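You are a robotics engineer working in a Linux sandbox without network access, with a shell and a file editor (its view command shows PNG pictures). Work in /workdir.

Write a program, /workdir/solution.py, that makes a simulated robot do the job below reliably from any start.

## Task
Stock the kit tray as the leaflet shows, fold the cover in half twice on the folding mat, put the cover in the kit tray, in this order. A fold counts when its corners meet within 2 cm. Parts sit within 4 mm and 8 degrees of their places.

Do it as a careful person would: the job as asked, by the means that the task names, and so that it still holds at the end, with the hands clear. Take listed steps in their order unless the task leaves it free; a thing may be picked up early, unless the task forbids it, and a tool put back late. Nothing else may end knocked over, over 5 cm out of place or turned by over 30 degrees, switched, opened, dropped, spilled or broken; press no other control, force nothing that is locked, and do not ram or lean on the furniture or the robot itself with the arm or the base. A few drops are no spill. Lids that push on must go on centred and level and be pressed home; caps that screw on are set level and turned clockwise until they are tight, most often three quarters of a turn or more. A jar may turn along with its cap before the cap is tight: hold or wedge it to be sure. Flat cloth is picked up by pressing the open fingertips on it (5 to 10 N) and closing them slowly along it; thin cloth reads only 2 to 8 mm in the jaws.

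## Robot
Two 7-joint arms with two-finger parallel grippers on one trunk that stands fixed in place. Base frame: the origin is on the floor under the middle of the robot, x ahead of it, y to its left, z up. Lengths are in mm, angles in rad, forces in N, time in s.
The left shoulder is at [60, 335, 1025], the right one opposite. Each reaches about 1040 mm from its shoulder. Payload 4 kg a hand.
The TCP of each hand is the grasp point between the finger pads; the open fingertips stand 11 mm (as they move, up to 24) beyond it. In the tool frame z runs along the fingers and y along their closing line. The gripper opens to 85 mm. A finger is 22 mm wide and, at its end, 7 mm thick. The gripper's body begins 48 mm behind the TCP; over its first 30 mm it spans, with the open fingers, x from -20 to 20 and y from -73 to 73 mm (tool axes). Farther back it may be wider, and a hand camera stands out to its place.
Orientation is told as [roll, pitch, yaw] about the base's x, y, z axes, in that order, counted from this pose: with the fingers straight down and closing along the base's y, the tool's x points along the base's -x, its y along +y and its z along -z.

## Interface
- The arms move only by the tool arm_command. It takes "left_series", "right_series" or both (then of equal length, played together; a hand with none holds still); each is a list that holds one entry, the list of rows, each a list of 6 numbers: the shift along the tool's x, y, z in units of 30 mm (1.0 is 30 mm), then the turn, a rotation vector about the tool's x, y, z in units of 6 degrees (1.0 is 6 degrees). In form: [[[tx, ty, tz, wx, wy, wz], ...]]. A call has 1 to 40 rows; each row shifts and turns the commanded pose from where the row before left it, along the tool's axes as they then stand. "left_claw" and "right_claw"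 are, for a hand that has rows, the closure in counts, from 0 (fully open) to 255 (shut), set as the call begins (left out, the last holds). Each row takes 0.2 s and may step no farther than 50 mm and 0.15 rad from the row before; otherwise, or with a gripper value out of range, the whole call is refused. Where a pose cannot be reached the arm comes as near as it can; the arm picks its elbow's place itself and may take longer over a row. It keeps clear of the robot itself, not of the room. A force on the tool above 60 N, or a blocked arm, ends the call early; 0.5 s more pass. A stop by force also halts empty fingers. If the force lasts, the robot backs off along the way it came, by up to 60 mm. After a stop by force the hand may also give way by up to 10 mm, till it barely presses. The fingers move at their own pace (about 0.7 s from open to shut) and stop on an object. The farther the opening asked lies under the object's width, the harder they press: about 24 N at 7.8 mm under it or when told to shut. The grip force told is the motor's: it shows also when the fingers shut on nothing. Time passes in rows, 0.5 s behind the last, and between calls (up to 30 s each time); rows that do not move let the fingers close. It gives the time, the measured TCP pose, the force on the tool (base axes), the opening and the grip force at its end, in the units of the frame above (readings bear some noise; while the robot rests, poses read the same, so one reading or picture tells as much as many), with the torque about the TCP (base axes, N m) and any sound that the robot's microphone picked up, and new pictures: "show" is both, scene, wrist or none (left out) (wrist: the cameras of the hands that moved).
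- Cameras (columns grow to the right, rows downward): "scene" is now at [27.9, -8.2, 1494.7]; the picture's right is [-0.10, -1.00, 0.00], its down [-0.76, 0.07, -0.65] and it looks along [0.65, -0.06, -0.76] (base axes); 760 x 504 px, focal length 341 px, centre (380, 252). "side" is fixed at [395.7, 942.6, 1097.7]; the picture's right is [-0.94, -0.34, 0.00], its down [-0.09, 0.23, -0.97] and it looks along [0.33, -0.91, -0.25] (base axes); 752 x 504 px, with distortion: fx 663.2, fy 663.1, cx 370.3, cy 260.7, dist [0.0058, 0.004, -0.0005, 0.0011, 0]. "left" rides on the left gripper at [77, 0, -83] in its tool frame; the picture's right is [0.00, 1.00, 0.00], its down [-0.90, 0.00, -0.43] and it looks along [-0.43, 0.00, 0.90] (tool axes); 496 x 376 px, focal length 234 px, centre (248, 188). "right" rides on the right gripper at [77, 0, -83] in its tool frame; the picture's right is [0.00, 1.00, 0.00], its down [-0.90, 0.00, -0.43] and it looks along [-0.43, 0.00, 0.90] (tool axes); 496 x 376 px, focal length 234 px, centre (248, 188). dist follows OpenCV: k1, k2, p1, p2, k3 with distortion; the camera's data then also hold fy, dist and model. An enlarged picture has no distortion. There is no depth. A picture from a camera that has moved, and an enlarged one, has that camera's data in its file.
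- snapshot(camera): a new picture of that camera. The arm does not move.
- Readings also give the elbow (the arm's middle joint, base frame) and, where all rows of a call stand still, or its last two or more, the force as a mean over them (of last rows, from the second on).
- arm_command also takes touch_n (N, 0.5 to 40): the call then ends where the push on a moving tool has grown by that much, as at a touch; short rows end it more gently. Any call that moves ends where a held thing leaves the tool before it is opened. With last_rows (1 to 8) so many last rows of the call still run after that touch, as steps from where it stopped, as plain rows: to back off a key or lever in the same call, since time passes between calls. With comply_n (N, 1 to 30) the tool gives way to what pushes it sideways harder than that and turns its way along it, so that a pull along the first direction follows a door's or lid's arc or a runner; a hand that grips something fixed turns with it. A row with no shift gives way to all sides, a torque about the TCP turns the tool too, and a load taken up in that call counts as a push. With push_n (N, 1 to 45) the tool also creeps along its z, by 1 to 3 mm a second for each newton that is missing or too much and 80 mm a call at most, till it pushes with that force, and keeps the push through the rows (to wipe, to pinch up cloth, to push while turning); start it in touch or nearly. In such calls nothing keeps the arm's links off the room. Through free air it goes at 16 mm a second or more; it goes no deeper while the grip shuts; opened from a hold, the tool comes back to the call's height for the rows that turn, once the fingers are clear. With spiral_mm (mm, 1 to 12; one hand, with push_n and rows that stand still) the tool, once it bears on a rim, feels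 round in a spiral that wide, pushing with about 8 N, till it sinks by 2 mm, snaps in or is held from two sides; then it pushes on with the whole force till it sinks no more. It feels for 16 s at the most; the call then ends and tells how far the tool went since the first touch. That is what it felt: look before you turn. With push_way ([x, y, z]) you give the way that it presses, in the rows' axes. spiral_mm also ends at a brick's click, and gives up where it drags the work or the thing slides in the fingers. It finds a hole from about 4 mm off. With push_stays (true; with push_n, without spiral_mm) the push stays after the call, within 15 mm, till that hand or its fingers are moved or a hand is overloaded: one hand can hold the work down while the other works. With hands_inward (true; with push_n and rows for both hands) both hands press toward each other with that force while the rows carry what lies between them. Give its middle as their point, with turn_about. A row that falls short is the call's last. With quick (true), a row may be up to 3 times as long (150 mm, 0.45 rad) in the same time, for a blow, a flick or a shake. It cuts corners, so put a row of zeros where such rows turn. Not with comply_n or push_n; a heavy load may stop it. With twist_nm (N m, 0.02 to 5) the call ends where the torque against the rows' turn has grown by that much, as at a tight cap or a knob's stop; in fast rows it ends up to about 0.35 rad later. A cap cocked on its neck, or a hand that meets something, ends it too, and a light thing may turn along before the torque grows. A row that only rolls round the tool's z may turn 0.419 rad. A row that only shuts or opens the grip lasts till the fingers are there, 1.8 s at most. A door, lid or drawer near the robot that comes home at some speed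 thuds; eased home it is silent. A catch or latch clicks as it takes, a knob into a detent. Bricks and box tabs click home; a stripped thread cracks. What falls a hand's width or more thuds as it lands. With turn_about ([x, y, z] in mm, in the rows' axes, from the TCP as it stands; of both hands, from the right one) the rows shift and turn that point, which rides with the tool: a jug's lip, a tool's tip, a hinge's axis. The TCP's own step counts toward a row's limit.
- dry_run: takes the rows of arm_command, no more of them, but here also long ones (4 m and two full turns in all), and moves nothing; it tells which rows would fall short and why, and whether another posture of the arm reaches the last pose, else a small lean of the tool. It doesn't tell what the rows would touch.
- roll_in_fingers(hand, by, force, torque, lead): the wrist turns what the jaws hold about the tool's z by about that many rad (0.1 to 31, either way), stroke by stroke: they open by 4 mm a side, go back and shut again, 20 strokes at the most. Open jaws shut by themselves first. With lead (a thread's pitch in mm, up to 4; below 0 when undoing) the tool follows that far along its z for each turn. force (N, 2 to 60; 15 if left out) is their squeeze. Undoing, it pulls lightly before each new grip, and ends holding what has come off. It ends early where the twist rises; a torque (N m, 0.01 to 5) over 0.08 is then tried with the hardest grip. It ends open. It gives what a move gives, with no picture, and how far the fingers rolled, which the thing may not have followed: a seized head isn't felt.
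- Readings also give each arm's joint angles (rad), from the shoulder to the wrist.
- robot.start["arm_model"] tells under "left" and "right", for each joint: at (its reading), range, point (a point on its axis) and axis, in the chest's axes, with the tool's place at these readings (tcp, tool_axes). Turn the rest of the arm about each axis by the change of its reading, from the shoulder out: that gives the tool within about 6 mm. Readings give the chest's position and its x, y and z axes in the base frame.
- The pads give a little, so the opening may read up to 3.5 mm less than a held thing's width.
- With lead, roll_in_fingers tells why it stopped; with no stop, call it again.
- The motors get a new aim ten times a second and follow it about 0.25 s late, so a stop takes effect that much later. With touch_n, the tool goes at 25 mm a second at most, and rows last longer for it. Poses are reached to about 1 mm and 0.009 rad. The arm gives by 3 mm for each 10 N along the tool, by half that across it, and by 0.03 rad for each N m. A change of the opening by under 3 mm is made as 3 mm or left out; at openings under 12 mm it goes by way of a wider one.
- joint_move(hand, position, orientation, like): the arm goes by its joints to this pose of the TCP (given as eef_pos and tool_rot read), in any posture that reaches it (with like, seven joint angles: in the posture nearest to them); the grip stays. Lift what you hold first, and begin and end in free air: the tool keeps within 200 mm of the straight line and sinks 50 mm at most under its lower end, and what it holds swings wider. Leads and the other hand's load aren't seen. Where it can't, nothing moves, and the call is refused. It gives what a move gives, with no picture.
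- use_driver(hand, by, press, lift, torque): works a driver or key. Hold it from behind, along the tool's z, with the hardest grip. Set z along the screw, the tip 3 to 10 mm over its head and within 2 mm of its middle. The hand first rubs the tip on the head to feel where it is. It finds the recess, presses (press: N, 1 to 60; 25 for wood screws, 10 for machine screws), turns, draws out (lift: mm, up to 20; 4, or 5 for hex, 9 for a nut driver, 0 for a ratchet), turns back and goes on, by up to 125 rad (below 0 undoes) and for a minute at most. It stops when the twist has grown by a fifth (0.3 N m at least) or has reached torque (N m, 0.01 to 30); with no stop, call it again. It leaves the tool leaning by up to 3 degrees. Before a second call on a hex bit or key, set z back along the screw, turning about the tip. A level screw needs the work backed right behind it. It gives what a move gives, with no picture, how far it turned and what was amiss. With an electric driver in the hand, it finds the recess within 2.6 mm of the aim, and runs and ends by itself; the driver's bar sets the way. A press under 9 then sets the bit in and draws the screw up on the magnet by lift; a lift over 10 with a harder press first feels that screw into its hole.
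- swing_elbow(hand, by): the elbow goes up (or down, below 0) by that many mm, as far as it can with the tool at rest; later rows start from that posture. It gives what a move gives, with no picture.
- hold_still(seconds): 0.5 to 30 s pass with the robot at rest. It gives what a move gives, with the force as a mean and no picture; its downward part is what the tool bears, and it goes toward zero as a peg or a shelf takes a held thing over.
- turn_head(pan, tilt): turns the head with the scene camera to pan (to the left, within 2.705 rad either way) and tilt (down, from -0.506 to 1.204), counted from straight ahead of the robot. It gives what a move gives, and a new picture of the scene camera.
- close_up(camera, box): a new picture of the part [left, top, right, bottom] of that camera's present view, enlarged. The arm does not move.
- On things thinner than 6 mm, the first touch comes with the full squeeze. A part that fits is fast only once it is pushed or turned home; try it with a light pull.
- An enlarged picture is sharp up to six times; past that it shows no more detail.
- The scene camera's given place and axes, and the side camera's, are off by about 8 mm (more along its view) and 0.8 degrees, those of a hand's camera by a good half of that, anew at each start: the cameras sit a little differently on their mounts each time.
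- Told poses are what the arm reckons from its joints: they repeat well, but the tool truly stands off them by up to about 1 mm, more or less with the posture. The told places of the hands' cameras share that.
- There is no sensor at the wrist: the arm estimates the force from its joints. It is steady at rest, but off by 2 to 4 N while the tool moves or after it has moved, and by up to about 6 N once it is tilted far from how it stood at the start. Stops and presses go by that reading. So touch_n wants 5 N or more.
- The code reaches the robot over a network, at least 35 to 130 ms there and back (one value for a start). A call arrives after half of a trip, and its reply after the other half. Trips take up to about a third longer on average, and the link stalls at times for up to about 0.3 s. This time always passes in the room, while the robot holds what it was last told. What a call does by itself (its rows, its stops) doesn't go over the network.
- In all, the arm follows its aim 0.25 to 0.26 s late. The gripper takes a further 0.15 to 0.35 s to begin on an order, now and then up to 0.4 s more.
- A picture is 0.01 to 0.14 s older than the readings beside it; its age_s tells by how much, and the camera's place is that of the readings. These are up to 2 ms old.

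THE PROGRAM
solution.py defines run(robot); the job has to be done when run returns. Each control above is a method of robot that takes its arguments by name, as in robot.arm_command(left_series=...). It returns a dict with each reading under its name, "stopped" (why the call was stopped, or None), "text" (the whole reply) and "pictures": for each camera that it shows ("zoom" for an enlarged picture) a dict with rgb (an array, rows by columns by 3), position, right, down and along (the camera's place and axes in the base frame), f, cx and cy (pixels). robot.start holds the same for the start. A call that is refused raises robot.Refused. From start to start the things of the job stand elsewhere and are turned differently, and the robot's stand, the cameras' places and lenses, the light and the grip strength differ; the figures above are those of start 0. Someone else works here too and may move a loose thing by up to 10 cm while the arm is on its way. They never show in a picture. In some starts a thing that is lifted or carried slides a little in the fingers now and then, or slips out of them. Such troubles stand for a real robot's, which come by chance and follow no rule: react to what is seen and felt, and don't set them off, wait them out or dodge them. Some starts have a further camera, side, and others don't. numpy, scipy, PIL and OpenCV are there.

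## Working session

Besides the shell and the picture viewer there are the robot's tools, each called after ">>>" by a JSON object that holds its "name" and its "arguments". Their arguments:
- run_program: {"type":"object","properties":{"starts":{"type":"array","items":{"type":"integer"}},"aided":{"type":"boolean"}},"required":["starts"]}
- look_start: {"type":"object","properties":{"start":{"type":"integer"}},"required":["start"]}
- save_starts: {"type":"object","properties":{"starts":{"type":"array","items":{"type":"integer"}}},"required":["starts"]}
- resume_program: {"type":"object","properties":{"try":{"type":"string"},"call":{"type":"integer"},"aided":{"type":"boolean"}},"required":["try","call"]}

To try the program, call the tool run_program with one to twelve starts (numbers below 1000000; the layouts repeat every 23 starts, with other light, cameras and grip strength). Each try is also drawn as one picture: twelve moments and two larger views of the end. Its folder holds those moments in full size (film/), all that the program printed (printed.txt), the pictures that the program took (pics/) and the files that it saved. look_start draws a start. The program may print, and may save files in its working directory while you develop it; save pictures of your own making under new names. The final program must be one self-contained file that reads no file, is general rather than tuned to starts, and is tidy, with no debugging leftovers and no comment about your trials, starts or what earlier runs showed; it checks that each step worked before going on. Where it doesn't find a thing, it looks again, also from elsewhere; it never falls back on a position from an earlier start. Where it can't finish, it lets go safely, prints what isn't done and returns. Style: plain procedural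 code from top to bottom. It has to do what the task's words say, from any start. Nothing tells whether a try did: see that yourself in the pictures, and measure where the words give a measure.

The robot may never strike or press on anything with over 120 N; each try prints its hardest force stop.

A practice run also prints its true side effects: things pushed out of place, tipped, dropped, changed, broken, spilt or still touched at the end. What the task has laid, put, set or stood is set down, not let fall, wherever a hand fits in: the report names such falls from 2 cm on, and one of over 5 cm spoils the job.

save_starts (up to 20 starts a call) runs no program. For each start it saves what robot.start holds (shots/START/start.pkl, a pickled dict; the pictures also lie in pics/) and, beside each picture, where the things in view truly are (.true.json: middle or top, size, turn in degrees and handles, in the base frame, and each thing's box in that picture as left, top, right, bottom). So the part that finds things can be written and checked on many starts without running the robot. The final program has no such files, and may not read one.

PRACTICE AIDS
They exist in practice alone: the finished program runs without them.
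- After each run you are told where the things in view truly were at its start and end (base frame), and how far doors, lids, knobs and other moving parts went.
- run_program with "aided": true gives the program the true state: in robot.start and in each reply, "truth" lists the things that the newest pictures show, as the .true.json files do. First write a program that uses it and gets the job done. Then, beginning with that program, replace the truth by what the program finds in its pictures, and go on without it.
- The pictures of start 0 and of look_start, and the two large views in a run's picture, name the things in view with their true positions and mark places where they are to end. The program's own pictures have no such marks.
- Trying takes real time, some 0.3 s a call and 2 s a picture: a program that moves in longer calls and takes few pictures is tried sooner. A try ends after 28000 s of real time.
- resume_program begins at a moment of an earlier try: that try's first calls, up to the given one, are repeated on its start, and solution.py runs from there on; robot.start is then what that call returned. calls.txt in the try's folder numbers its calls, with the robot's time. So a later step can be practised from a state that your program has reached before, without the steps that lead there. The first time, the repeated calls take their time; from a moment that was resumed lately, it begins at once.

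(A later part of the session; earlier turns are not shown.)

```bash
cd /workdir; cat dev/stock.py
```

```text
def hand_points(pose, width):
    """Points on the outside of the fingers, the wrist and the hand camera."""
    tip, half = tip_length(width), width / 2
    knuckle = np.clip(half + 35, 64, 73)
    points = [(x, half + y, z) for z in np.arange(tip, tip - 38, -6) for x in (-11, 0, 11) for y in (0, 4, 7.5)]
    points += [(x, half + 13.5, z) for z in np.arange(tip - 6, tip - 38, -6) for x in (-8, 0, 8)]
    points += [(a * x, y, z) for z in (tip - 39, -35, -48, -78) for a in (-1, 0, 1)
               for x, y in ((20, half + 2), (20, half + 18), (14, min(knuckle, half + 34 - z - 25)))]
    points += [(x, -y, z) for x, y, z in points]
    points += [(*radius * heading(angle), z) for z, radius in ((-80, 38), (-115, 40), (-150, 47), (-200, 47), (-310, 52))
               for angle in np.arange(0, 6.2, 0.4)]
    points += [(x, y, z) for x in (60, 80, 98) for y in (-16, 0, 16) for z in (-60, -105)]
    return pose[:3] + np.array(points) @ axes(pose).T


def gap_to(points, kind, frame, foot=0.0):
    width, height, _ = PARTS[kind]
    if kind == "box":
        beside = outside(frame, vec(width, BOX_LENGTH), points)
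    else:
        beside = np.linalg.norm(points[:, :2] - frame[:2], axis=1) - width / 2
    return np.maximum(beside, points[:, 2] - room["table"] - foot - height).min()


def clearance(pose, width, others):
    """The least gap between the hand and the wall, the table, the tray, its kit and the other parts."""
    points = hand_points(pose, width)
    beside = (np.abs(base_to_local(room["tray"], points)[:, None] - TRAY_BLOCKS[:, :2]) - TRAY_BLOCKS[:, 2:4]).max(-1)
    gaps = [np.maximum(beside, points[:, 2:] - room["table"] - TRAY_BLOCKS[:, 4]).min(),
            points[:, 1].min() - room["wall"], points[:, 2].min() - room["table"] + 3]
    gaps += [gap_to(points, kind, place_in_tray(y), TRAY_FLOOR + foot) for kind, y, foot in room["stocked"]]
    return min(gaps + [gap_to(points, *part) for part in others])


def place_in_tray(y):
    return np.r_[local_to_base(room["tray"], (PEG_ROW, y)), room["tray"][2] + np.pi / 2]


def grasp_pose(kind, place, foot, yaw, lean, width):
    """The pose whose fingertips hold a part that stands on this level."""
    height = PARTS[kind][2] + tip_length(width) * np.cos(lean) + 5 * abs(lean)
    return np.r_[place[:2], foot + height, yaw, -lean * heading(yaw)]


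def plan_grasp(kind, frame, others, near):
    """Yaw, lean, width across the jaws and opening of the best grasp: clear, upright and near the given yaw."""
    if kind == "box":
        ways = [(wrap(frame[2], np.pi / 2) - quarter * np.pi / 2) for quarter in range(5)]
        ways = [(yaw, BOX_LENGTH if abs(np.cos(yaw - frame[2])) > 0.5 else PARTS[kind][0]) for yaw in ways]
    else:
        ways = [(yaw, PARTS[kind][0]) for yaw in -np.pi / 12 * np.arange(2, 21)]
    best = (np.inf, None)
    for lean in (0, 0.1, -0.1, 0.2, -0.2, 0.3, 0.45, 0.6):
        for (yaw, width), spare in ((way, spare) for way in ways if -5.4 < way[0] < -0.1 for spare in (18, 10)):
            cost = 25 * abs(lean) + abs(yaw - near) - 0.2 * spare + 12 * (width == BOX_LENGTH)
            pose, jaws = grasp_pose(kind, frame, room["table"], yaw, lean, width), min(width + spare, 85)
            if cost < best[0] and within_reach("right", shifted(pose, z=70)):
                cost += 2 * max(7 - clearance(pose, jaws, others), 0)
                best = min(best, (cost, (yaw, lean, width, jaws)), key=lambda entry: entry[0])
    return best[1]


def placing_yaw(kind, y, foot, lean):
    width, floor = PARTS[kind][0], room["table"] + TRAY_FLOOR + foot
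    yaws = room["tray"][2] - (vec(np.pi) if kind == "box" else np.arange(0.6, 5.3, 0.05))
    return max(yaws, key=lambda yaw: min(clearance(grasp_pose(kind, place_in_tray(y), floor, yaw, lean, width), width + 7,
                                                   room["parts"]), 5) - 0.4 * abs(yaw + 2.3))


def check_tray(robot, yaw):
    """Measure the tray with the hand turned as it will be when placing, so that the camera's error cancels."""
    pose = over_tray(*(vec(-50, 0) + 50 * heading(yaw)), 160, yaw, 0.3)
    if not move(robot, {"right": pose}, rest=2, grip={"right": 85}):
        return False
    tray = fit_rim([snap(robot, "right")], room["tray"], TRAY_SIZE, room["table"] + TRAY_RIM, True)
    LOG('tray', room["tray"], tray)
    if tray is not None:
        room["tray"] = tray
    return tray is not None


def spot_part(picture, kind, frame, radius):
    """The part's frame if the picture shows it within this distance of where it is expected."""
    level = room["table"] + PARTS[kind][1]
    if kind == "box":
        found = find_box([picture], level)
    else:
        grid = lattice(frame[:2] - 50, frame[:2] + 50, 2.0)
        scores = round_scores(picture, kind, grid, level) * (np.linalg.norm(grid - frame[:2], axis=-1) < radius)
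        hole = hole_in(picture, at_level(grid[peak(scores)], level)) if scores.max() > 0.25 else None
        found = None if hole is None else np.r_[hole[0][:2], 0]
    return found if found is not None and norm(found[:2] - frame[:2]) < radius else None


def rise(robot, height):
    """Go straight up, and only then back from the wall and from the limit of the arm's reach."""
    pose = here("right")
    top = shifted(pose, z=max(room["table"] + height - pose[2], 0))
    top = shifted(top, x=0 if within_reach("right", top) else -25, y=max(0, room["wall"] + 100 - pose[1]))
    return move(robot, {"right": [shifted(pose, z=min(70, top[2] - pose[2])), top]})


def approach(robot, pose, jaws):
    """Bring the open hand to 70 mm over a grasp; it turns only where it is well clear of the wall."""
    high = shifted(pose, y=max(0, room["wall"] + 150 - pose[1]), z=110)
    return move(robot, {"right": [shifted(high, x=0 if within_reach("right", high) else -25), shifted(pose, z=70)]},
                rest=2, grip={"right": jaws})


def close_on(robot, pose, width, jaws):
    move(robot, {"right": pose}, step=10, touch_n=8)
    if now["stopped"]:
        return False
    stay(robot, ["right"], 4, grip={"right": 0})
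    if abs(opening("right") - width) < 6:
        return True
    stay(robot, ["right"], 3, grip={"right": jaws})
    return False


def pick_part(robot, part, yaw, lean, width, jaws):
    """Grip a part that stands on the table, looking twice on the way down in case it has been moved."""
    kind, frame = part
    top = room["table"] + PARTS[kind][1]
    if not approach(robot, grasp_pose(kind, frame, room["table"], yaw, lean, width), jaws):
        return False
    for radius in (10, 5):
        found = spot_part(snap(robot, "right"), kind, frame, radius)
        LOG('spot', found)
        if found is None:
            return False
        yaw += wrap(found[2] - frame[2], np.pi)
        frame, pose = found, grasp_pose(kind, found, room["table"], yaw, lean, width)
        if radius == 10:
            move(robot, {"right": shifted(pose, z=top + 10 + tip_length(jaws) - pose[2])}, rest=2)
    if not close_on(robot, pose, width, jaws):
        return False
    room["parts"] = [other for other in room["parts"] if other is not part]
    place, tool = measured("right")
    room["held"] = dict(kind=kind, width=width, lean=lean, top=tool.T @ (at_level(frame, top) - place), hole=None,
                        axes=tool.T @ turn(UP * (here("right")[3] + np.pi / 2 * (width != BOX_LENGTH))))
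    check_hold(robot)
    return True


def check_hold(robot):
    """Measure where the held part's top is in the tool's axes; False if the part is gone or askew."""
    held = room["held"]
    if abs(opening("right") - held["width"]) > 6:
        return False
    place, tool = measured("right")
    top, lie, picture = place + tool @ held["top"], tool @ held["axes"], snap(robot, "right")
    if held["kind"] == "box":
        outline = body_outline(picture, is_red)
        if outline is None:
            return False
        fit = least_squares(lambda s: box_misses(picture, outline, top + tool @ s[:3], turn(tool[:, 1] * s[3]) @ lie),
                            np.zeros(4), loss="soft_l1", x_scale=[1, 1, 1, 0.03])
        LOG('hold box', held["top"], fit.x, np.percentile(np.abs(fit.fun), 80))
        held["top"] = held["top"] + fit.x[:3]
        return abs(fit.x[3]) < 0.12
    picture = zoom_on(robot, "right", picture, top + lattice((-22, -22), (23, 23), 44) @ lie[:, :2].T)
    hole = hole_in(picture, top, 12, lie)
    if hole is None:
        LOG('hold none')
        return False
    held["hole"] = held["hole"] or hole[1:]
    scale, squeeze = held["hole"][0] / hole[1], hole[2] / hole[1] * held["hole"][0] / held["hole"][1]
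    LOG('hold', held["top"], 'level', tool.T @ (hole[0] - place), 'scale %.3f squeeze %.3f' % (scale, squeeze), np.array(hole[1:]))
    if norm(hole[0] - top) > 1 or abs(scale - 1) > 0.02:
        top = picture["position"] + (hole[0] - picture["position"]) * scale
    else:
        top = hole[0]
    held["top"] = tool.T @ (top - place)
    return abs(squeeze - 1) < 0.1


def holding_at(place, foot, yaw):
    """The pose that puts the held part's foot on this level over the place."""
    held = room["held"]
    pose = np.r_[place[:2], foot + PARTS[held["kind"]][1], yaw, -held["lean"] * heading(yaw)]
    pose[:3] -= axes(pose) @ held["top"]
    return pose


def carry_to(robot, place, yaw):
    """Carry the held part over the place, no higher than it takes to clear what stands on the way."""
    start, turned = here("right"), here("right")[3]
    way = np.linspace(start[:2], place[:2], 20)
    things = [(frame, PARTS[kind][1]) for kind, frame in room["parts"]]
    things += [(place_in_tray(y), TRAY_FLOOR + foot + PARTS[kind][1]) for kind, y, foot in room["stocked"]]
    tops = [top for frame, top in things if np.linalg.norm(way - frame[:2], axis=1).min() < 80]
    foot = room["table"] + max(tops + [PEG_TOP]) + 9
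    origin = start[:3] + axes(start) @ room["held"]["top"]
    route = [holding_at(origin, foot, turned), holding_at(place, foot, yaw)]
    if start[1] < room["wall"] + 130:
        route.insert(1, holding_at(vec(origin[0], room["wall"] + 130), foot, turned))
    return move(robot, {"right": route}, step=28, rest=1)


def let_go(robot):
    stay(robot, ["right"], 3, grip={"right": min(opening("right") + 6.5, 85)})
    room["held"] = None
    rise(robot, 140)


def seat_part(robot, y, foot, yaw):
    """Carry the held part to its place in the tray and slide it home. True if it got there."""
    place, floor = place_in_tray(y), room["table"] + TRAY_FLOOR + foot
    entry = room["table"] + (TRAY_RIM if room["held"]["kind"] == "box" else PEG_TOP)
    if not (carry_to(robot, place, yaw) and check_hold(robot)):
        return False
    picture, level = snap(robot, "right"), room["table"] + TRAY_RIM
    marks = rim_points(picture, room["tray"], TRAY_SIZE, level, 12, True)
    LOG('rim', len(marks), np.median(rim_misses(picture, marks, room["tray"], TRAY_SIZE, level)) if len(marks) else None)
    seat = holding_at(place, floor, yaw)
    if not move(robot, {"right": holding_at(place, entry + 4, yaw)}, step=20, rest=1):
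        return False
    move(robot, {"right": shifted(seat, z=-6)}, step=5, touch_n=7)
    if here("right")[2] > seat[2] + 5:
        stay(robot, ["right"], 3, push_n=10, spiral_mm=5, push_way=(axes(seat).T @ -UP).tolist())
    LOG('seated', here("right") - seat)
    return here("right")[2] < seat[2] + 5


def stock_part(robot, kind, y, foot):
    near = placing_yaw(kind, y, foot, 0)
    plans = [(part, plan_grasp(*part, [other for other in room["parts"] if other is not part], near))
             for part in room["parts"] if part[0] == kind]
    plans = sorted(((part, plan) for part, plan in plans if plan is not None), key=lambda entry: abs(entry[1][1]))
    if not plans:
        return False
    part, plan = plans[0]
    LOG('plan', part, np.array(plan))
    if not (check_tray(robot, placing_yaw(kind, y, foot, plan[1])) and pick_part(robot, part, *plan)):
        return False
    return plan[2] != BOX_LENGTH and seat_part(robot, y, foot, placing_yaw(kind, y, foot, plan[1]))
```

```bash
cd /workdir; cat dev/vision.py dev/survey.py
```

```text
def camera_axes(picture):
    return np.column_stack([picture["right"], picture["down"], picture["along"]])


def corrected(picture, error):
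    frame = camera_axes(picture)
    right, down, along = (frame @ turn(error[3:] / 1000)).T
    return dict(picture, position=picture["position"] + frame @ error[:3], right=right, down=down, along=along)


def developed(camera, picture):
    """The picture with its camera's mounting error and colour cast taken out."""
    rgb = np.asarray(picture["rgb"], np.float32) * np.float32(room["gain"][camera])
    return dict(corrected(picture, room["error"][camera]), rgb=rgb)


def snap(robot, camera):
    return developed(camera, robot.snapshot(camera=camera)["pictures"][camera])


def zoom_on(robot, camera, picture, points):
    pixels = project(picture, points).reshape(-1, 2)
    size = np.array(picture["rgb"].shape[1::-1])
    low, high = np.clip(pixels.min(0), 0, size - 40), np.clip(pixels.max(0), 40, size)
    box = [int(value) for value in (*low, *np.maximum(high, low + 40))]
    return developed(camera, robot.close_up(camera=camera, box=box)["pictures"]["zoom"])


def project(picture, points):
    local = (np.asarray(points, float) - picture["position"]) @ camera_axes(picture)
    return local[..., :2] / np.maximum(local[..., 2:], 1.0) * picture["f"] + [picture["cx"], picture["cy"]]


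def sight_line(picture, pixels):
    local = (np.asarray(pixels, float) - [picture["cx"], picture["cy"]]) / picture["f"]
    return local @ camera_axes(picture)[:, :2].T + picture["along"]


def on_level(picture, pixels, z):
    line = sight_line(picture, pixels)
    return picture["position"] + line * (z - picture["position"][2]) / line[..., 2:]


def at_level(points, z):
    points = np.asarray(points, float)[..., :2]
    return np.concatenate([points, np.full(points.shape[:-1] + (1,), float(z))], -1)


def colours_at(picture, points):
    pixels = (project(picture, points) - 0.5).astype(np.float32)
    return cv2.remap(picture["rgb"], pixels[..., 0], pixels[..., 1], cv2.INTER_LINEAR)


def lattice(low, high, cell):
    return np.stack(np.meshgrid(*[np.arange(a, b, cell) for a, b in zip(low, high)], indexing="ij"), -1)


def plan_view(picture, grid, z):
    return colours_at(picture, at_level(grid, z))


def peak(scores):
    return np.unravel_index(np.argmax(scores), scores.shape)


def tint(rgb, first, second):
    return (rgb[..., first] - rgb[..., second]) / (rgb[..., first] + rgb[..., second] + 10)


def is_table(rgb):
    return (tint(rgb, 1, 0) > 0.1) & (tint(rgb, 2, 0) > 0.04) & (rgb[..., 1] > 25)


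def is_pale(rgb):
    return (tint(rgb, 1, 0) < 0.08) & (tint(rgb, 0, 2) < 0.2) & (rgb[..., 1] > 55)


def is_webbing(rgb):
    return (tint(rgb, 1, 0) > 0.08) & (tint(rgb, 1, 2) > 0.035)


def is_red(rgb):
    return (tint(rgb, 0, 1) > 0.25) & (tint(rgb, 1, 2) < 0.17)


def is_thread(rgb):
    return (tint(rgb, 0, 1) > 0.1) & (tint(rgb, 1, 2) > 0.18)


def local_to_base(frame, points):
    points = np.asarray(points, float)
    return frame[:2] + points[..., :1] * heading(frame[2]) + points[..., 1:2] * heading(frame[2] + np.pi / 2)


def base_to_local(frame, points):
    return (np.asarray(points, float)[..., :2] - frame[:2]) @ np.column_stack(
        [heading(frame[2]), heading(frame[2] + np.pi / 2)])


def outside(frame, size, points):
    return (np.abs(base_to_local(frame, points)) - size / 2).max(-1)


def table_level(pictures):
    """Roughly the table's height: just under the level at which the pictures agree best on what stands on it."""
    def agreement(z):
        views = np.array([plan_view(picture, lattice(*WORKSPACE, 8.0), z) for picture in pictures])
        table, other = is_table(views).sum(0), (is_pale(views) | (tint(views, 0, 2) > 0.3)).sum(0)
        return (table * (table - 1)).sum() / ((table * (table - 1 + other)).sum() + 1)

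    return max(np.arange(600.0, 900.0, 8.0), key=agreement) - 8


def find_rectangle(pictures, size, z, beside=None):
    """Frame of the pale rectangle of this size that stands out from the table, or None."""
    grid, offsets = lattice(*WORKSPACE, 6.0), lattice((-360, -360), (361, 361), 6.0)
    views = np.array([plan_view(picture, grid, z) for picture in pictures])
    pale, table = is_pale(views).sum(0), is_table(views).sum(0)
    bare = cv2.findNonZero(cv2.erode(np.uint8(table > pale), np.ones((3, 3))))
    if bare is None:
        return None
    top = cv2.dilate(cv2.fillConvexPoly(np.zeros(table.shape, np.uint8), cv2.convexHull(bare), 1), np.ones((7, 7)))
    evidence = np.float32(top * (pale - table) / np.maximum(pale + table, 1))
    if beside is not None:
        evidence[outside(beside, MAT_SIZE, grid) < 10] = 0
    best = 0.3, None
    for yaw in np.arange(-0.36, 0.37, 0.06):
        beyond = outside(vec(0, 0, yaw), size, offsets)
        inner, outer = (cv2.filter2D(evidence, -1, np.float32(band / band.sum()), borderType=cv2.BORDER_CONSTANT)
                        for band in (abs(beyond + 24) < 20, abs(beyond - 13) < 11))
        score = np.maximum(inner, 0) * (0.5 - outer / 2)
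        if score.max() > best[0]:
            best = score.max(), np.r_[grid[peak(score)], yaw]
    return best[1]


def rim_points(picture, frame, size, z, span, raised):
    """Rows of [column, row, axis, side] where a pale rectangle's edge shows against the table."""
    found = []
    for axis, side in ((0, 1), (0, -1), (1, 1), (1, -1)):
        if raised and side * base_to_local(frame, picture["position"])[axis] > size[axis] / 2:
            continue
        along, across = np.arange(22 - size[1 - axis] / 2, size[1 - axis] / 2 - 21, 6.0), np.arange(-span, span, 0.25)
        local = np.zeros((len(along), len(across), 2))
        local[..., axis], local[..., 1 - axis] = side * (size[axis] / 2 + across), along[:, None]
        points = at_level(local_to_base(frame, local), z)
        for line, row in zip(points, cv2.blur(colours_at(picture, points), (5, 1))):
            table = is_table(row)
            change = np.flatnonzero(~table[:-1] & table[1:])
            if len(change) != 1 or not 14 <= change[0] < len(row) - 16:
                continue
            line, row = line[change[0] - 14:change[0] + 16], row[change[0] - 14:change[0] + 16]
            top = np.argmax(row[:15, 0]) if raised else 0
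            bright, dark = row[top, 0] if raised else row[:5, 0].mean(), row[-5:, 0].mean()
            if is_pale(row[top]) and is_table(row[-1]) and bright > 1.4 * dark:
                index = top + np.clip((row[top:, 0] - dark) / (bright - dark) * 2 - 0.5, 0, 1).sum() - 0.5
                found.append(np.r_[project(picture, line[0] + index * (line[1] - line[0])), axis, side])
    return np.reshape(found, (-1, 4))


def rim_misses(picture, marks, frame, size, z):
    local = base_to_local(frame, on_level(picture, marks[:, :2], z))
    axis = marks[:, 2].astype(int)
    return marks[:, 3] * local[np.arange(len(marks)), axis] - size[axis] / 2


def fit_rim(pictures, frame, size, z, raised):
    """The rectangle's frame refined from its edges, or None if they do not show where they should."""
    for span in (20, 9):
        marks = [rim_points(picture, frame, size, z, span, raised) for picture in pictures]
        if min(sum((found[:, 2] == axis).sum() for found in marks) for axis in (0, 1)) < 6:
            return None
        fit = least_squares(lambda state: np.concatenate([rim_misses(picture, found, state, size, z)
                                                          for picture, found in zip(pictures, marks)]),
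                            frame, loss="soft_l1", f_scale=0.5, x_scale=[1, 1, 0.005])
        frame = fit.x
    return frame if np.median(np.abs(fit.fun)) < 1 else None


def ring_mean(image, cell, inner, outer):
    reach = int(outer / cell) * cell
    radius = np.linalg.norm(lattice((-reach, -reach), (reach + 0.1, reach + 0.1), cell), axis=-1)
    ring = np.float32((radius >= inner) & (radius <= outer))
    return cv2.filter2D(np.float32(image), -1, ring / ring.sum())


def round_scores(picture, kind, grid, z, apart=0.7):
    """How well the top of a spool, coil or reel fits at each point of a grid with 2 mm cells."""
    view, radius = plan_view(picture, grid, z), PARTS[kind][0] / 2
    face = is_webbing(view) if kind == "coil" else is_pale(view)
    dark = 1 - ring_mean(view[..., 1], 2, 0, 4) / (ring_mean(view[..., 1], 2, 9, 14) + 1)
    alone = 1 - apart * ring_mean(face, 2, radius + 2, radius + 6)
    return np.clip(dark / 0.6, 0, 1) * ring_mean(face, 2, 9, radius - 2) ** 2 * alone


def hole_in(picture, guess, span=4.0, plane=np.eye(3)):
    """Centre and half axes of the hole near the guess, as they appear in the plane's x and y, or None."""
    def light(points):
        return colours_at(picture, guess + points @ plane[:, :2].T)[..., 1]

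    grid = lattice((-span - 9, -span - 9), (span + 9.1, span + 9.1), 0.5)
    shade = np.log(light(grid) + 8)
    step = (ring_mean(shade, 0.5, 6.5, 8.5) - ring_mean(shade, 0.5, 3.5, 5.5)) * (np.abs(grid).max(-1) <= span)
    centre, ways, radii = grid[peak(step)], heading(np.arange(48) * np.pi / 24).T, np.arange(3.0, 9.0, 0.04)
    terms = np.column_stack([np.ones(48), ways, ways[:, 0] ** 2 - ways[:, 1] ** 2])
    for _ in range(2):
        slope = np.diff(cv2.GaussianBlur(light(centre + ways[:, None] * radii[:, None]), (41, 1), 7), axis=1)
        edge = radii[np.argmax(slope, axis=1)]
        fit = least_squares(lambda shape: terms @ shape - edge, vec(HOLE, 0, 0, 0), loss="soft_l1", f_scale=0.08)
        centre = centre + fit.x[1:3]
    if step.max() < 0.15 or np.percentile(np.abs(fit.fun), 60) > 0.6:
        return None
    return guess + plane[:, :2] @ centre, fit.x[0] + fit.x[3], fit.x[0] - fit.x[3]


def solid(kind, trim=(0, 0)):
    """Points that span a part, about its middle; the box's x runs across its width."""
    width, height, _ = PARTS[kind]
    if kind == "box":
        return (lattice((0, 0, 0), (2, 2, 2), 1).reshape(-1, 3) - 0.5) * [width, BOX_LENGTH, height]
    return np.array([(*(width / 2 - trim[0]) * heading(angle), side * (height / 2 - trim[1]))
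                     for angle in np.arange(24) * np.pi / 12 for side in (-1, 1)])


def pixel_hull(picture, points):
    return cv2.convexHull(np.int32(project(picture, points).clip(-9999, 9999)))


def body_outline(picture, colour, hidden=()):
    """The convex outline, in pixels, of the largest patch of this colour outside the hidden solids, or None."""
    mask = np.uint8(colour(cv2.blur(picture["rgb"], (2, 2))))
    for points in hidden:
        cv2.fillConvexPoly(mask, pixel_hull(picture, points), 0)
    mask = cv2.morphologyEx(mask, cv2.MORPH_OPEN, np.ones((3, 3), np.uint8))
    count, labels, stats, _ = cv2.connectedComponentsWithStats(cv2.dilate(mask, np.ones((5, 5), np.uint8)))
    if count < 2 or stats[1:, 4].max() < 200:
        return None
    rows, columns = np.nonzero((labels == 1 + np.argmax(stats[1:, 4])) & (mask > 0))
    return cv2.convexHull(np.int32(np.column_stack([columns, rows])))[:, 0] * 1.0


def hull_misses(picture, outline, points):
    """How far, in mm, a solid with these points overlaps the outline in 24 directions."""
    ways = heading(np.arange(24) * np.pi / 12)
    depth = (points[np.argsort(points[:, 2])[len(points) // 2:]].mean(0) - picture["position"]) @ picture["along"]
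    return ((project(picture, points) @ ways).max(0) - (outline @ ways).max(0) - 1.3) * depth / picture["f"] - 0.4


def box_misses(picture, outline, top, frame):
    return hull_misses(picture, outline, top + (solid("box") - UP * PARTS["box"][1] / 2) @ frame.T)


def find_box(pictures, z):
    """Frame of the standing tack box (yaw across its width) whose top is on this level, or None."""
    fits = []
    for picture in pictures:
        outline = body_outline(picture, is_red)
        for yaw in np.arange(0 if outline is None else 3) * np.pi / 3:
            fits.append(least_squares(lambda state: box_misses(picture, outline, at_level(state, z), turn(UP * state[2])),
                                      np.r_[on_level(picture, outline.mean(0), z - 20)[:2], yaw],
                                      loss="soft_l1", x_scale=[1, 1, 0.03], max_nfev=25))
    best = min(fits, key=lambda fit: fit.cost, default=None)
    return best.x if best is not None and np.percentile(np.abs(best.fun), 80) < 2.5 else None


def find_parts(pictures):
    """The parts that stand outside the tray, each as (kind, frame)."""
    grid, parts = lattice((380, -950), (1050, 500), 2.0), []
    loose = (outside(room["tray"], TRAY_SIZE, grid) > 8) & (grid[..., 0] < room["tray"][0] + 130)
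    scores = {kind: loose * sum(cv2.dilate(round_scores(picture, kind, grid, room["table"] + PARTS[kind][1]), np.ones((3, 3)))
                                for picture in pictures) for kind in ("spool", "coil", "reel")}
    while len(parts) < 5:
        wanted = [kind for kind in scores if sum(k == kind for k, _ in parts) < sum(step[0] == kind for step in KIT)]
        kind = max(wanted, key=lambda name: scores[name].max())
        if scores[kind].max() < 1.25:
            break
        place = grid[peak(cv2.GaussianBlur(scores[kind], (0, 0), 1))]
        parts.append((kind, np.r_[place, 0]))
        for score in scores.values():
            score[np.linalg.norm(grid - place, axis=-1) < 36] = 0
    box = find_box(pictures, room["table"] + PARTS["box"][1])
    return parts + [("box", box)] * int(box is not None and outside(room["tray"], TRAY_SIZE, box) > 8)


def calibrate(shots, spans, parts=()):
    """Fit the cameras' mounting errors, the mat, the tray and the table's height to edges and holes."""
    holes = [(PARTS[kind][1], frame[:2]) for kind, frame in parts if kind != "box"]
    state = np.concatenate([room["error"][camera] for camera in CAMERAS]
                           + [room["mat"], room["tray"], [room["table"]]] + [place for _, place in holes])
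    spread = np.r_[[3] * 3, [5] * 3, [3] * 3, [5] * 3, [5, 5, 10], [9] * 3]

    def view(state, camera, picture):
        return corrected(picture, state[6 * CAMERAS.index(camera):][:6] - room["error"][camera])

    def rims(state):
        return (state[18:21], MAT_SIZE, state[24] + MAT_TOP), (state[21:24], TRAY_SIZE, state[24] + TRAY_RIM)

    def hole_top(state, index):
        return np.r_[state[25 + 2 * index:27 + 2 * index], state[24] + holes[index][0]]

    def misses(state):
        found = [0.3 * state[:18] / spread, 0.003 * (state - first)[18:]]
        for (camera, picture), edges, spots in zip(shots, marks, sightings):
            picture = view(state, camera, picture)
            found += [0.3 * rim_misses(picture, edge, *rim) for edge, rim in zip(edges, rims(state))]
            found += [project(picture, hole_top(state, index)) - pixel for index, pixel in spots]
        return np.concatenate(found)

    first, shots = state, [(camera, developed(camera, picture)) for camera, picture in shots]
    for span in spans:
        marks, sightings = [], []
        for camera, picture in shots:
            picture = view(state, camera, picture)
            marks.append([rim_points(picture, *rim, span, raised) for raised, rim in enumerate(rims(state))])
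            spots = [(index, hole_in(picture, hole_top(state, index))) for index in range(len(holes))]
            sightings.append([(index, project(picture, hole[0])) for index, hole in spots
                              if hole is not None and abs(hole[1] - HOLE) + abs(hole[2] - HOLE) < 1.5])
        scale = np.r_[spread, [3, 3, 0.01] * 2, [3] * (len(state) - 24)]
        state = least_squares(misses, state, loss="soft_l1", f_scale=span / 30, x_scale=scale, max_nfev=15).x
    room.update(error=dict(zip(CAMERAS, state[:18].reshape(3, 6))), mat=state[18:21], tray=state[21:24], table=state[24])
    return np.median(np.abs(misses(state)))


def balance_colours(shots):
    grid = lattice(*WORKSPACE, 6.0)
    grey = (outside(room["mat"], MAT_SIZE, grid) < -15) | (outside(room["tray"], TRAY_SIZE, grid) < -30)
    for camera in CAMERAS:
        rgb = np.concatenate([plan_view(developed(camera, picture), grid, room["table"])[grey]
                              for name, picture in shots if name == camera])
        rgb = rgb[is_pale(rgb) & (rgb.max(1) < 245)]
        if len(rgb) > 200:
            room["gain"][camera] = room["gain"][camera] * np.median(rgb[:, 1:2] / rgb, axis=0)


def right_edge(pictures):
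    """The y at which the table ends on the right; a wall may stand anywhere beyond it."""
    grid = lattice((room["tray"][0] - 260, -1100), (room["tray"][0] + 40, room["tray"][1]), 3.0)
    table = is_table(np.array([plan_view(picture, grid, room["table"]) for picture in pictures])).any(0)
    ends = [grid[0, np.argmax(np.convolve(row, np.ones(4), "same") > 3), 1] for row in table if row.sum() > 8]
    return float(np.median(ends)) if ends else room["wall"]


def over_tray(x, y, z, yaw, lean=0.0):
    """A pose of the right hand given in the tray's frame, leaning towards its camera's side."""
    yaw += room["tray"][2]
    return np.r_[local_to_base(room["tray"], (x, y)), room["table"] + z, yaw, -lean * heading(yaw)]


def parked(hand):
    return vec(430, 600 if hand == "left" else -300, room["table"] + 260, home_yaw(hand), 0, 0)


def face_head(robot, place):
    pan = bearing(place[:2] - vec(30, 0))
    return note(robot.turn_head(pan=pan, tilt=0.83))["pictures"]["scene"]


def find_mat_and_tray(shots):
    pictures = [developed(camera, picture) for camera, picture in shots]
    table = table_level(pictures)
    mat = find_rectangle(pictures, MAT_SIZE, table)
    tray = None if mat is None else find_rectangle(pictures, TRAY_SIZE, table + 15, mat)
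    if tray is not None:
        room.update(mat=mat, tray=tray, table=table)
    return tray is not None


def survey(robot):
    """Look at the table from several sides, calibrate the cameras on it and list the loose parts."""
    shots = [(camera, robot.start["pictures"][camera]) for camera in CAMERAS]
    sides = [0, 500, -500]
    while not find_mat_and_tray(shots):
        if not sides:
            raise RuntimeError("the folding mat and the kit tray were not found")
        shots.append(("scene", face_head(robot, vec(720, sides.pop(0)))))
    room["wall"] = room["tray"][1] - 300
    room["scene"] = face_head(robot, room["mat"][:2] - vec(0, 120))
    mat, table, shots = room["mat"], room["table"], []
    lefts = [reaching("left", vec(mat[0] + x, mat[1] + y, table + z), yaw, least=lean) for x, y, z, yaw, lean in
             ((-70, 150, 280, 1.6, 0), (-130, 120, 290, 3.1, 0.35), (-150, 200, 170, 3.1, 0.2), (-70, 0, 280, 4.6, 0))]
    rights = [over_tray(*pose) for pose in ((-200, 110, 300, -1.57), (-265, -150, 300, -3.14, 0.3), (-200, 0, 170, -3.14, 0.25),
                                            (-200, -50, 290, -4.6), (-265, 150, 300, -3.14, 0.3))]
    for left, right in zip(lefts + [None], rights):
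        move(robot, {"left": parked("left") if left is None else left, "right": right}, rest=2, grip={"left": 85, "right": 85})
        shots += [(hand, robot.snapshot(camera=hand)["pictures"][hand]) for hand in ("right", "left")[:1 + (left is not None)]]
    shots.append(("scene", robot.snapshot(camera="scene")["pictures"]["scene"]))
    find_mat_and_tray(shots)
    balance_colours(shots)
    calibrate(shots, (36, 24, 14))
    views = [developed(camera, picture) for camera, picture in shots if camera == "right"]
    if calibrate(shots, (9, 9), find_parts(views)) > 0.6:
        raise RuntimeError("the cameras could not be calibrated on the mat and the tray")
    views = [developed(camera, picture) for camera, picture in shots if camera == "right"]
    room.update(wall=right_edge(views), parts=find_parts(views))


def look_again(robot, height=300):
    """Find the tray and the loose parts anew, from four places above them."""
    views = []
    for x, y in ((-275, -150), (-275, 0), (-275, 170), (-130, 0)):
        pose = over_tray(x, y, height, -np.pi, 0.3)
        pose[1] = max(pose[1], room["wall"] + 150)
        move(robot, {"right": pose}, rest=2, grip={"right": 85})
        views.append(snap(robot, "right"))
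    level = room["table"] + TRAY_RIM
    for tray in (room["tray"], find_rectangle(views, TRAY_SIZE, level, room["mat"])):
        tray = None if tray is None else fit_rim(views, tray, TRAY_SIZE, level, True)
        if tray is not None:
            room["tray"] = tray
            break
    room["parts"] = find_parts(views)
    return views
```

```bash
cd /workdir; cat dev/rescue.py
```

```text
def label_is_upright(pictures, middle, frame):
    """Whether the large word on the box's sides stands over the small print, counted along the frame's z."""
    face, heights, white = lattice((-28, -19), (28.1, 19.1), 1.0), np.arange(-19, 20), 1e-9 + np.zeros(39)
    for picture, side in ((picture, side) for picture in pictures for side in (-1, 1)):
        facing = side * frame[:, 0] @ unit(picture["position"] - middle)
        rgb = colours_at(picture, middle + side * PARTS["box"][0] / 2 * frame[:, 0] + face @ frame[:, 1:].T)
        if facing > 0.3 and is_red(rgb).mean() > 0.4:
            redness = tint(rgb, 0, 1)
            white += facing * np.clip(np.percentile(redness, 70) - redness - 0.05, 0, 1).mean(0)
    LOG('label', np.int32(white / white.max() * 9))
    return np.convolve(white, np.ones(11), "same").argmax() > 19


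def known_parts():
    """Kind and middle of each part that is known to stand on the table or in the tray."""
    return ([(kind, at_level(frame, room["table"] + PARTS[kind][1] / 2)) for kind, frame in room["parts"]]
            + [(kind, at_level(place_in_tray(y), room["table"] + TRAY_FLOOR + foot + PARTS[kind][1] / 2)) for kind, y, foot in room["stocked"]])


def block(frame, size, height):
    corners = local_to_base(frame, (lattice((0, 0), (2, 2), 1).reshape(-1, 2) - 0.5) * size)
    return np.r_[at_level(corners, room["table"]), at_level(corners, room["table"] + height)]


def fit_fallen(pictures, kind, near):
    """Middle and axes of a part, however it lies, from its outlines in the pictures, or None."""
    def misses(state, frame):
        points = state[:3] + solid(kind, (2, 2.5) if kind == "spool" else (0, 0)) @ (turn(state[3:]) @ frame).T
        overlaps = np.concatenate([hull_misses(picture, outline, points) for picture, outline in seen])
        return np.r_[np.minimum(overlaps, 0.4 * overlaps), state[3:]]

    hidden = [middle + solid(name, (-2, -1)) for name, middle in known_parts() if name != "box"] * (kind in ("coil", "reel"))
    hidden += [block(room["mat"], MAT_SIZE + 8, 40)] * (kind != "box") + [block(room["tray"], TRAY_SIZE + 6, TRAY_RIM + 1)] * (kind == "reel")
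    window, colour = block(*near, 60), dict(spool=is_thread, coil=is_webbing, reel=is_pale, box=is_red)[kind]
    seen = [(picture, body_outline(masked(picture, window), colour, hidden)) for picture in pictures]
    seen = [(picture, outline) for picture, outline in seen
            if outline is not None and outline.min() > 1 and (outline.max(0) < np.array(picture["rgb"].shape[1::-1]) - 2).all()]
    if len(seen) < 2:
        return None
    start = np.r_[np.median([on_level(picture, outline.mean(0), room["table"] + 25) for picture, outline in seen], axis=0), 0, 0, 0]
    frames = [turn(UP * yaw) @ turn(tip) for yaw in np.arange(4) * np.pi / 4 for tip in np.pi / 2 * np.diag([1, 1, 0])]
    fit, frame = min(((least_squares(misses, start, args=(frame,), loss="cauchy", f_scale=1.5, x_scale=[1] * 3 + [0.03] * 3, max_nfev=30), frame)
                      for frame in frames), key=lambda entry: entry[0].cost)
    LOG('fallen fit', len(seen), np.percentile(np.abs(fit.fun), [50, 80]))
    middle, frame = fit.x[:3], turn(fit.x[3:]) @ frame
    if np.median(np.abs(fit.fun)) > 1.6 or not 0 < middle[2] - room["table"] < 90:
        return None
    upright = label_is_upright(pictures, middle, frame) if kind == "box" else frame[2, 2] > 0
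    return middle, frame if upright else frame * [1, -1, -1]


def masked(picture, points):
    """The picture with everything but the solid that these points span blacked out."""
    mask = cv2.fillConvexPoly(np.zeros(picture["rgb"].shape[:2], np.uint8), pixel_hull(picture, points), 1)
    return dict(picture, rgb=picture["rgb"] * mask[..., None])


def find_stray_reel(pictures):
    """Middle and axes of a reel in the tray, which only its hole tells from the pale floor, or None."""
    grid, levels = lattice(room["tray"][:2] - 190, room["tray"][:2] + 190, 2.0), room["table"] + np.arange(26, 80, 4)
    scores = np.array([np.sort([round_scores(picture, "reel", grid, level, 0) for picture in pictures], axis=0)[:-1].sum(0) for level in levels])
    tops = [middle + UP * PARTS[kind][1] / 2 for kind, middle in known_parts()]
    while scores.max() > 0.7:
        level, row, column = peak(scores)
        top = at_level(grid[row, column], levels[level])
        holes = [hole_in(picture, top) for picture in pictures if all(norm(project(picture, top) - project(picture, other)) > 12 for other in tops)]
        LOG('stray', top, round(scores.max(), 2), [hole and np.round(hole[1:], 1).tolist() for hole in holes])
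        if sum(hole is not None and abs(hole[1] - HOLE) + abs(hole[2] - HOLE) < 1.6 for hole in holes) > 1:
            return top - UP * PARTS["reel"][1] / 2, np.eye(3)
        scores[:, np.linalg.norm(grid - top[:2], axis=-1) < 12] = 0
    return None


def find_fallen(pictures, kind, near=None):
    """A part that is not among the known ones, looked for around the place, or on all the table about the tray."""
    window = (np.r_[near[:2], 0], 110) if near is not None else (np.r_[room["tray"][:2] - (70, 10), 0], (430, 580))
    return fit_fallen(pictures, kind, window) or (find_stray_reel(pictures) if kind == "reel" else None)


def pitched(place, yaw, lean):
    return np.r_[place, yaw, -lean * heading(yaw)]


def ways_to_grip(kind, frame):
    """For each level line that the jaws can close along: yaw, width, and the axis to be stood upright or level."""
    width, height, _ = PARTS[kind]
    if kind == "box":
        lines = [(frame[:, 0], width, 2), (frame[:, 1], BOX_LENGTH, 2), (frame[:, 2], height, 0)]
    elif abs(frame[2, 2]) < 0.97:
        lines = [(unit(np.cross(UP, frame[:, 2])), width, 2)]
    else:
        lines = [(np.r_[heading(angle), 0], width, 2) for angle in np.arange(12) * np.pi / 12]
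    return [(yaw, width, axis) for line, width, axis in lines if abs(line[2]) < 0.6
            for yaw in bearing(line) + np.pi * np.arange(-3.5, 1) if -6 < yaw < 0]


def plan_rescue(kind, middle, frame):
    """Grip, opening, width and the lean at which the part is then put down: upright if that can be done at once."""
    best = np.inf, None
    for yaw, width, axis in ways_to_grip(kind, frame):
        tilt = np.arctan2(frame[:2, axis] @ heading(yaw), frame[2, axis])
        for lean, along, depth, spare in product((0, 0.3, -0.3, -0.6, -0.75, 0.8, 0.95), (0, -9, 9, -18, 18), (6, 0, -6), (18, 9)):
            if abs(along) > 9 * (kind in ("spool", "box")) * (1 + (abs(lean) < 0.4)):
                continue
            jaws = min(width + spare, 85)
            pose = pitched(middle + np.r_[along * heading(yaw), -depth], yaw, lean)
            pose[:3] -= (tip_length(width) - 8) * axes(pose)[:, 2]
            for quarters in range(-2, 3):
                last = lean - tilt + quarters * np.pi / 2
                askew = (abs(quarters) if kind == "box" else quarters % 2) if axis == 2 else 1.2
                cost = (20 * askew + 3 * abs(lean) + 3 * abs(last) + 0.3 * abs(along) + 0.4 * (6 - depth) - 0.3 * spare
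                        + 0.5 * abs(yaw + 2.6) + 2 * CHANCE.random())
                if -0.85 < last < 1 and cost < best[0] and within_reach("right", pose) and within_reach("right", shifted(pose, z=90)):
                    cost += 10 * max(4 - min(clearance(pose, gap, room["parts"]) for gap in (jaws, width)), 0)
                    best = min(best, (cost, (pose, jaws, width, last)), key=lambda entry: entry[0])
    LOG('rescue plan', best, best[1] and clearance(best[1][0], best[1][1], room['parts']))
    return best[1]


def free_spots():
    return local_to_base(room["tray"], [(-225, y) for y in range(-160, 240, 30)] + [(x, 215) for x in (-160, -120, -60)])


def rescue(robot, kind, middle):
    """Take up a part that has fallen, from wherever it lies, and put it on a free spot, turned toward upright."""
    views = []
    for x, y, lean in ((-110, 0, 0.3), (-20, -45, 0.1), (-20, 45, 0.1), (20, 0, -0.1)):
        pose = pitched(at_level((middle[0] + x, max(middle[1] + y, room["wall"] + 110)), room["table"] + 170), -np.pi, lean)
        move(robot, {"right": pose}, rest=2, grip={"right": 85})
        views.append(snap(robot, "right"))
    found = find_fallen(views, kind, middle)
    LOG('fallen', kind, found and (found[0], found[1][:, 2]), [(t['centre'], t['yaw'], t['tilt']) for t in _D['all'] or [] if t['name'].endswith(kind)])
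    plan = found and plan_rescue(kind, *found)
    if not plan or not approach(robot, plan[0], plan[1]):
        return
    (middle, frame), (pose, jaws, width, lean) = found, plan
    move(robot, {"right": pose}, step=8, touch_n=7)
    stay(robot, ["right"], 4, grip={"right": 0})
    if abs(opening("right") - width) < 10:
        place, tool = measured("right")
        put_down(robot, kind, tool.T @ (middle - place) * [1, 0, 1], tool.T @ frame, lean)
    stay(robot, ["right"], 3, grip={"right": min(max(opening("right") + 10, jaws * (opening("right") < 5)), 85)})
    rise(robot, 170)


def put_down(robot, kind, middle, frame, lean):
    """Lower a held part, whose middle and axes are given in the tool's, onto the best free spot."""
    options = []
    for spot, yaw in product(free_spots(), -np.pi / 6 * np.arange(1, 12)):
        pose = pitched(at_level(spot, room["table"]), yaw, lean)
        lie = axes(pose) @ frame
        pose[:3] += UP * (solid(kind) @ lie[2]).max() - axes(pose) @ middle
        handy = lie[:2, 2] @ (-0.4, 0.9)
        if within_reach("right", pose) and within_reach("right", shifted(pose, z=90)):
            space = min([norm(spot - other[:2]) for _, other in room["parts"]] + [110])
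            options.append((space / 4 + 3 * min(clearance(pose, opening("right") + 10, room["parts"]), 8) - abs(yaw - here("right")[3])
                            - norm(spot - here("right")[:2]) / 60 + 12 * (handy if kind == "box" else abs(handy)), pose))
    pose = max(options, key=lambda option: option[0])[1]
    high = room["table"] + 135
    lifted = shifted(here("right"), z=max(high - here("right")[2], 30))
    route = [lifted, shifted(lifted, y=max(0, room["wall"] + 150 - lifted[1])), shifted(pose, z=high - pose[2]), shifted(pose, z=18)]
    if move(robot, {"right": route}, step=28, rest=1):
        move(robot, {"right": shifted(pose, z=-14)}, step=4, touch_n=6)


def sits_in_place(robot, kind, y, foot):
    """Look at a part that has been let go in the tray."""
    place, level = place_in_tray(y), room["table"] + TRAY_FLOOR + foot + PARTS[kind][1]
    move(robot, {"right": over_tray(PEG_ROW - 60, y, 170, -np.pi, 0.1)}, rest=2, grip={"right": 85})
    picture = snap(robot, "right")
    if kind == "box":
        found = find_box([picture], level)
        LOG('C sits', kind, None if found is None else found - place)
        return found is not None and norm(found[:2] - place[:2]) < 8 and abs(wrap(found[2] - place[2], np.pi)) < 0.15
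    ring = at_level(place[:2] + (PARTS[kind][0] / 2 - 6) * heading(np.arange(36) * np.pi / 18).T, level)
    hole = hole_in(picture, at_level(place, level))
    LOG('C sits', kind, foot, (is_webbing if kind == "coil" else is_pale)(colours_at(picture, ring[None])).mean(), hole and (hole[0][:2] - place[:2], np.array(hole[1:])))
    return (is_webbing if kind == "coil" else is_pale)(colours_at(picture, ring[None])).mean() > 0.6


def is_missing(kind):
    return sum(part[0] == kind for part in room["parts"] + room["stocked"]) < sum(step[0] == kind for step in KIT)


def stock_tray(robot):
    for kind, y, foot in KIT:
        for attempt in range(9):
            TAG(kind, y, foot, attempt)
            if stock_part(robot, kind, y, foot):
                let_go(robot)
                if sits_in_place(robot, kind, y, foot):
                    room["stocked"].append((kind, y, foot))
                    break
            stay(robot, ["right"], 2)
            if room["held"] and opening("right") > 15:
                held = room["held"]
                put_down(robot, kind, held["top"] - held["axes"][:, 2] * PARTS[kind][1] / 2, held["axes"], held["lean"])
                let_go(robot)
            room["held"] = None
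            rise(robot, 150)
            views = look_again(robot, 300 - 50 * (attempt % 2))
            for _ in range(3):
                fallen = is_missing(kind) and find_fallen(views, kind)
                if not fallen:
                    break
                rescue(robot, kind, fallen[0])
                views = look_again(robot, 300)
        else:
            raise RuntimeError("the %s could not be put into the tray" % kind)


def begin(robot):
    note(robot.start)
    room.update(arm_model=robot.start["arm_model"], wall=-560.0, stocked=[], held=None,
                error={camera: np.zeros(6) for camera in CAMERAS}, gain={camera: np.ones(3) for camera in CAMERAS})
```

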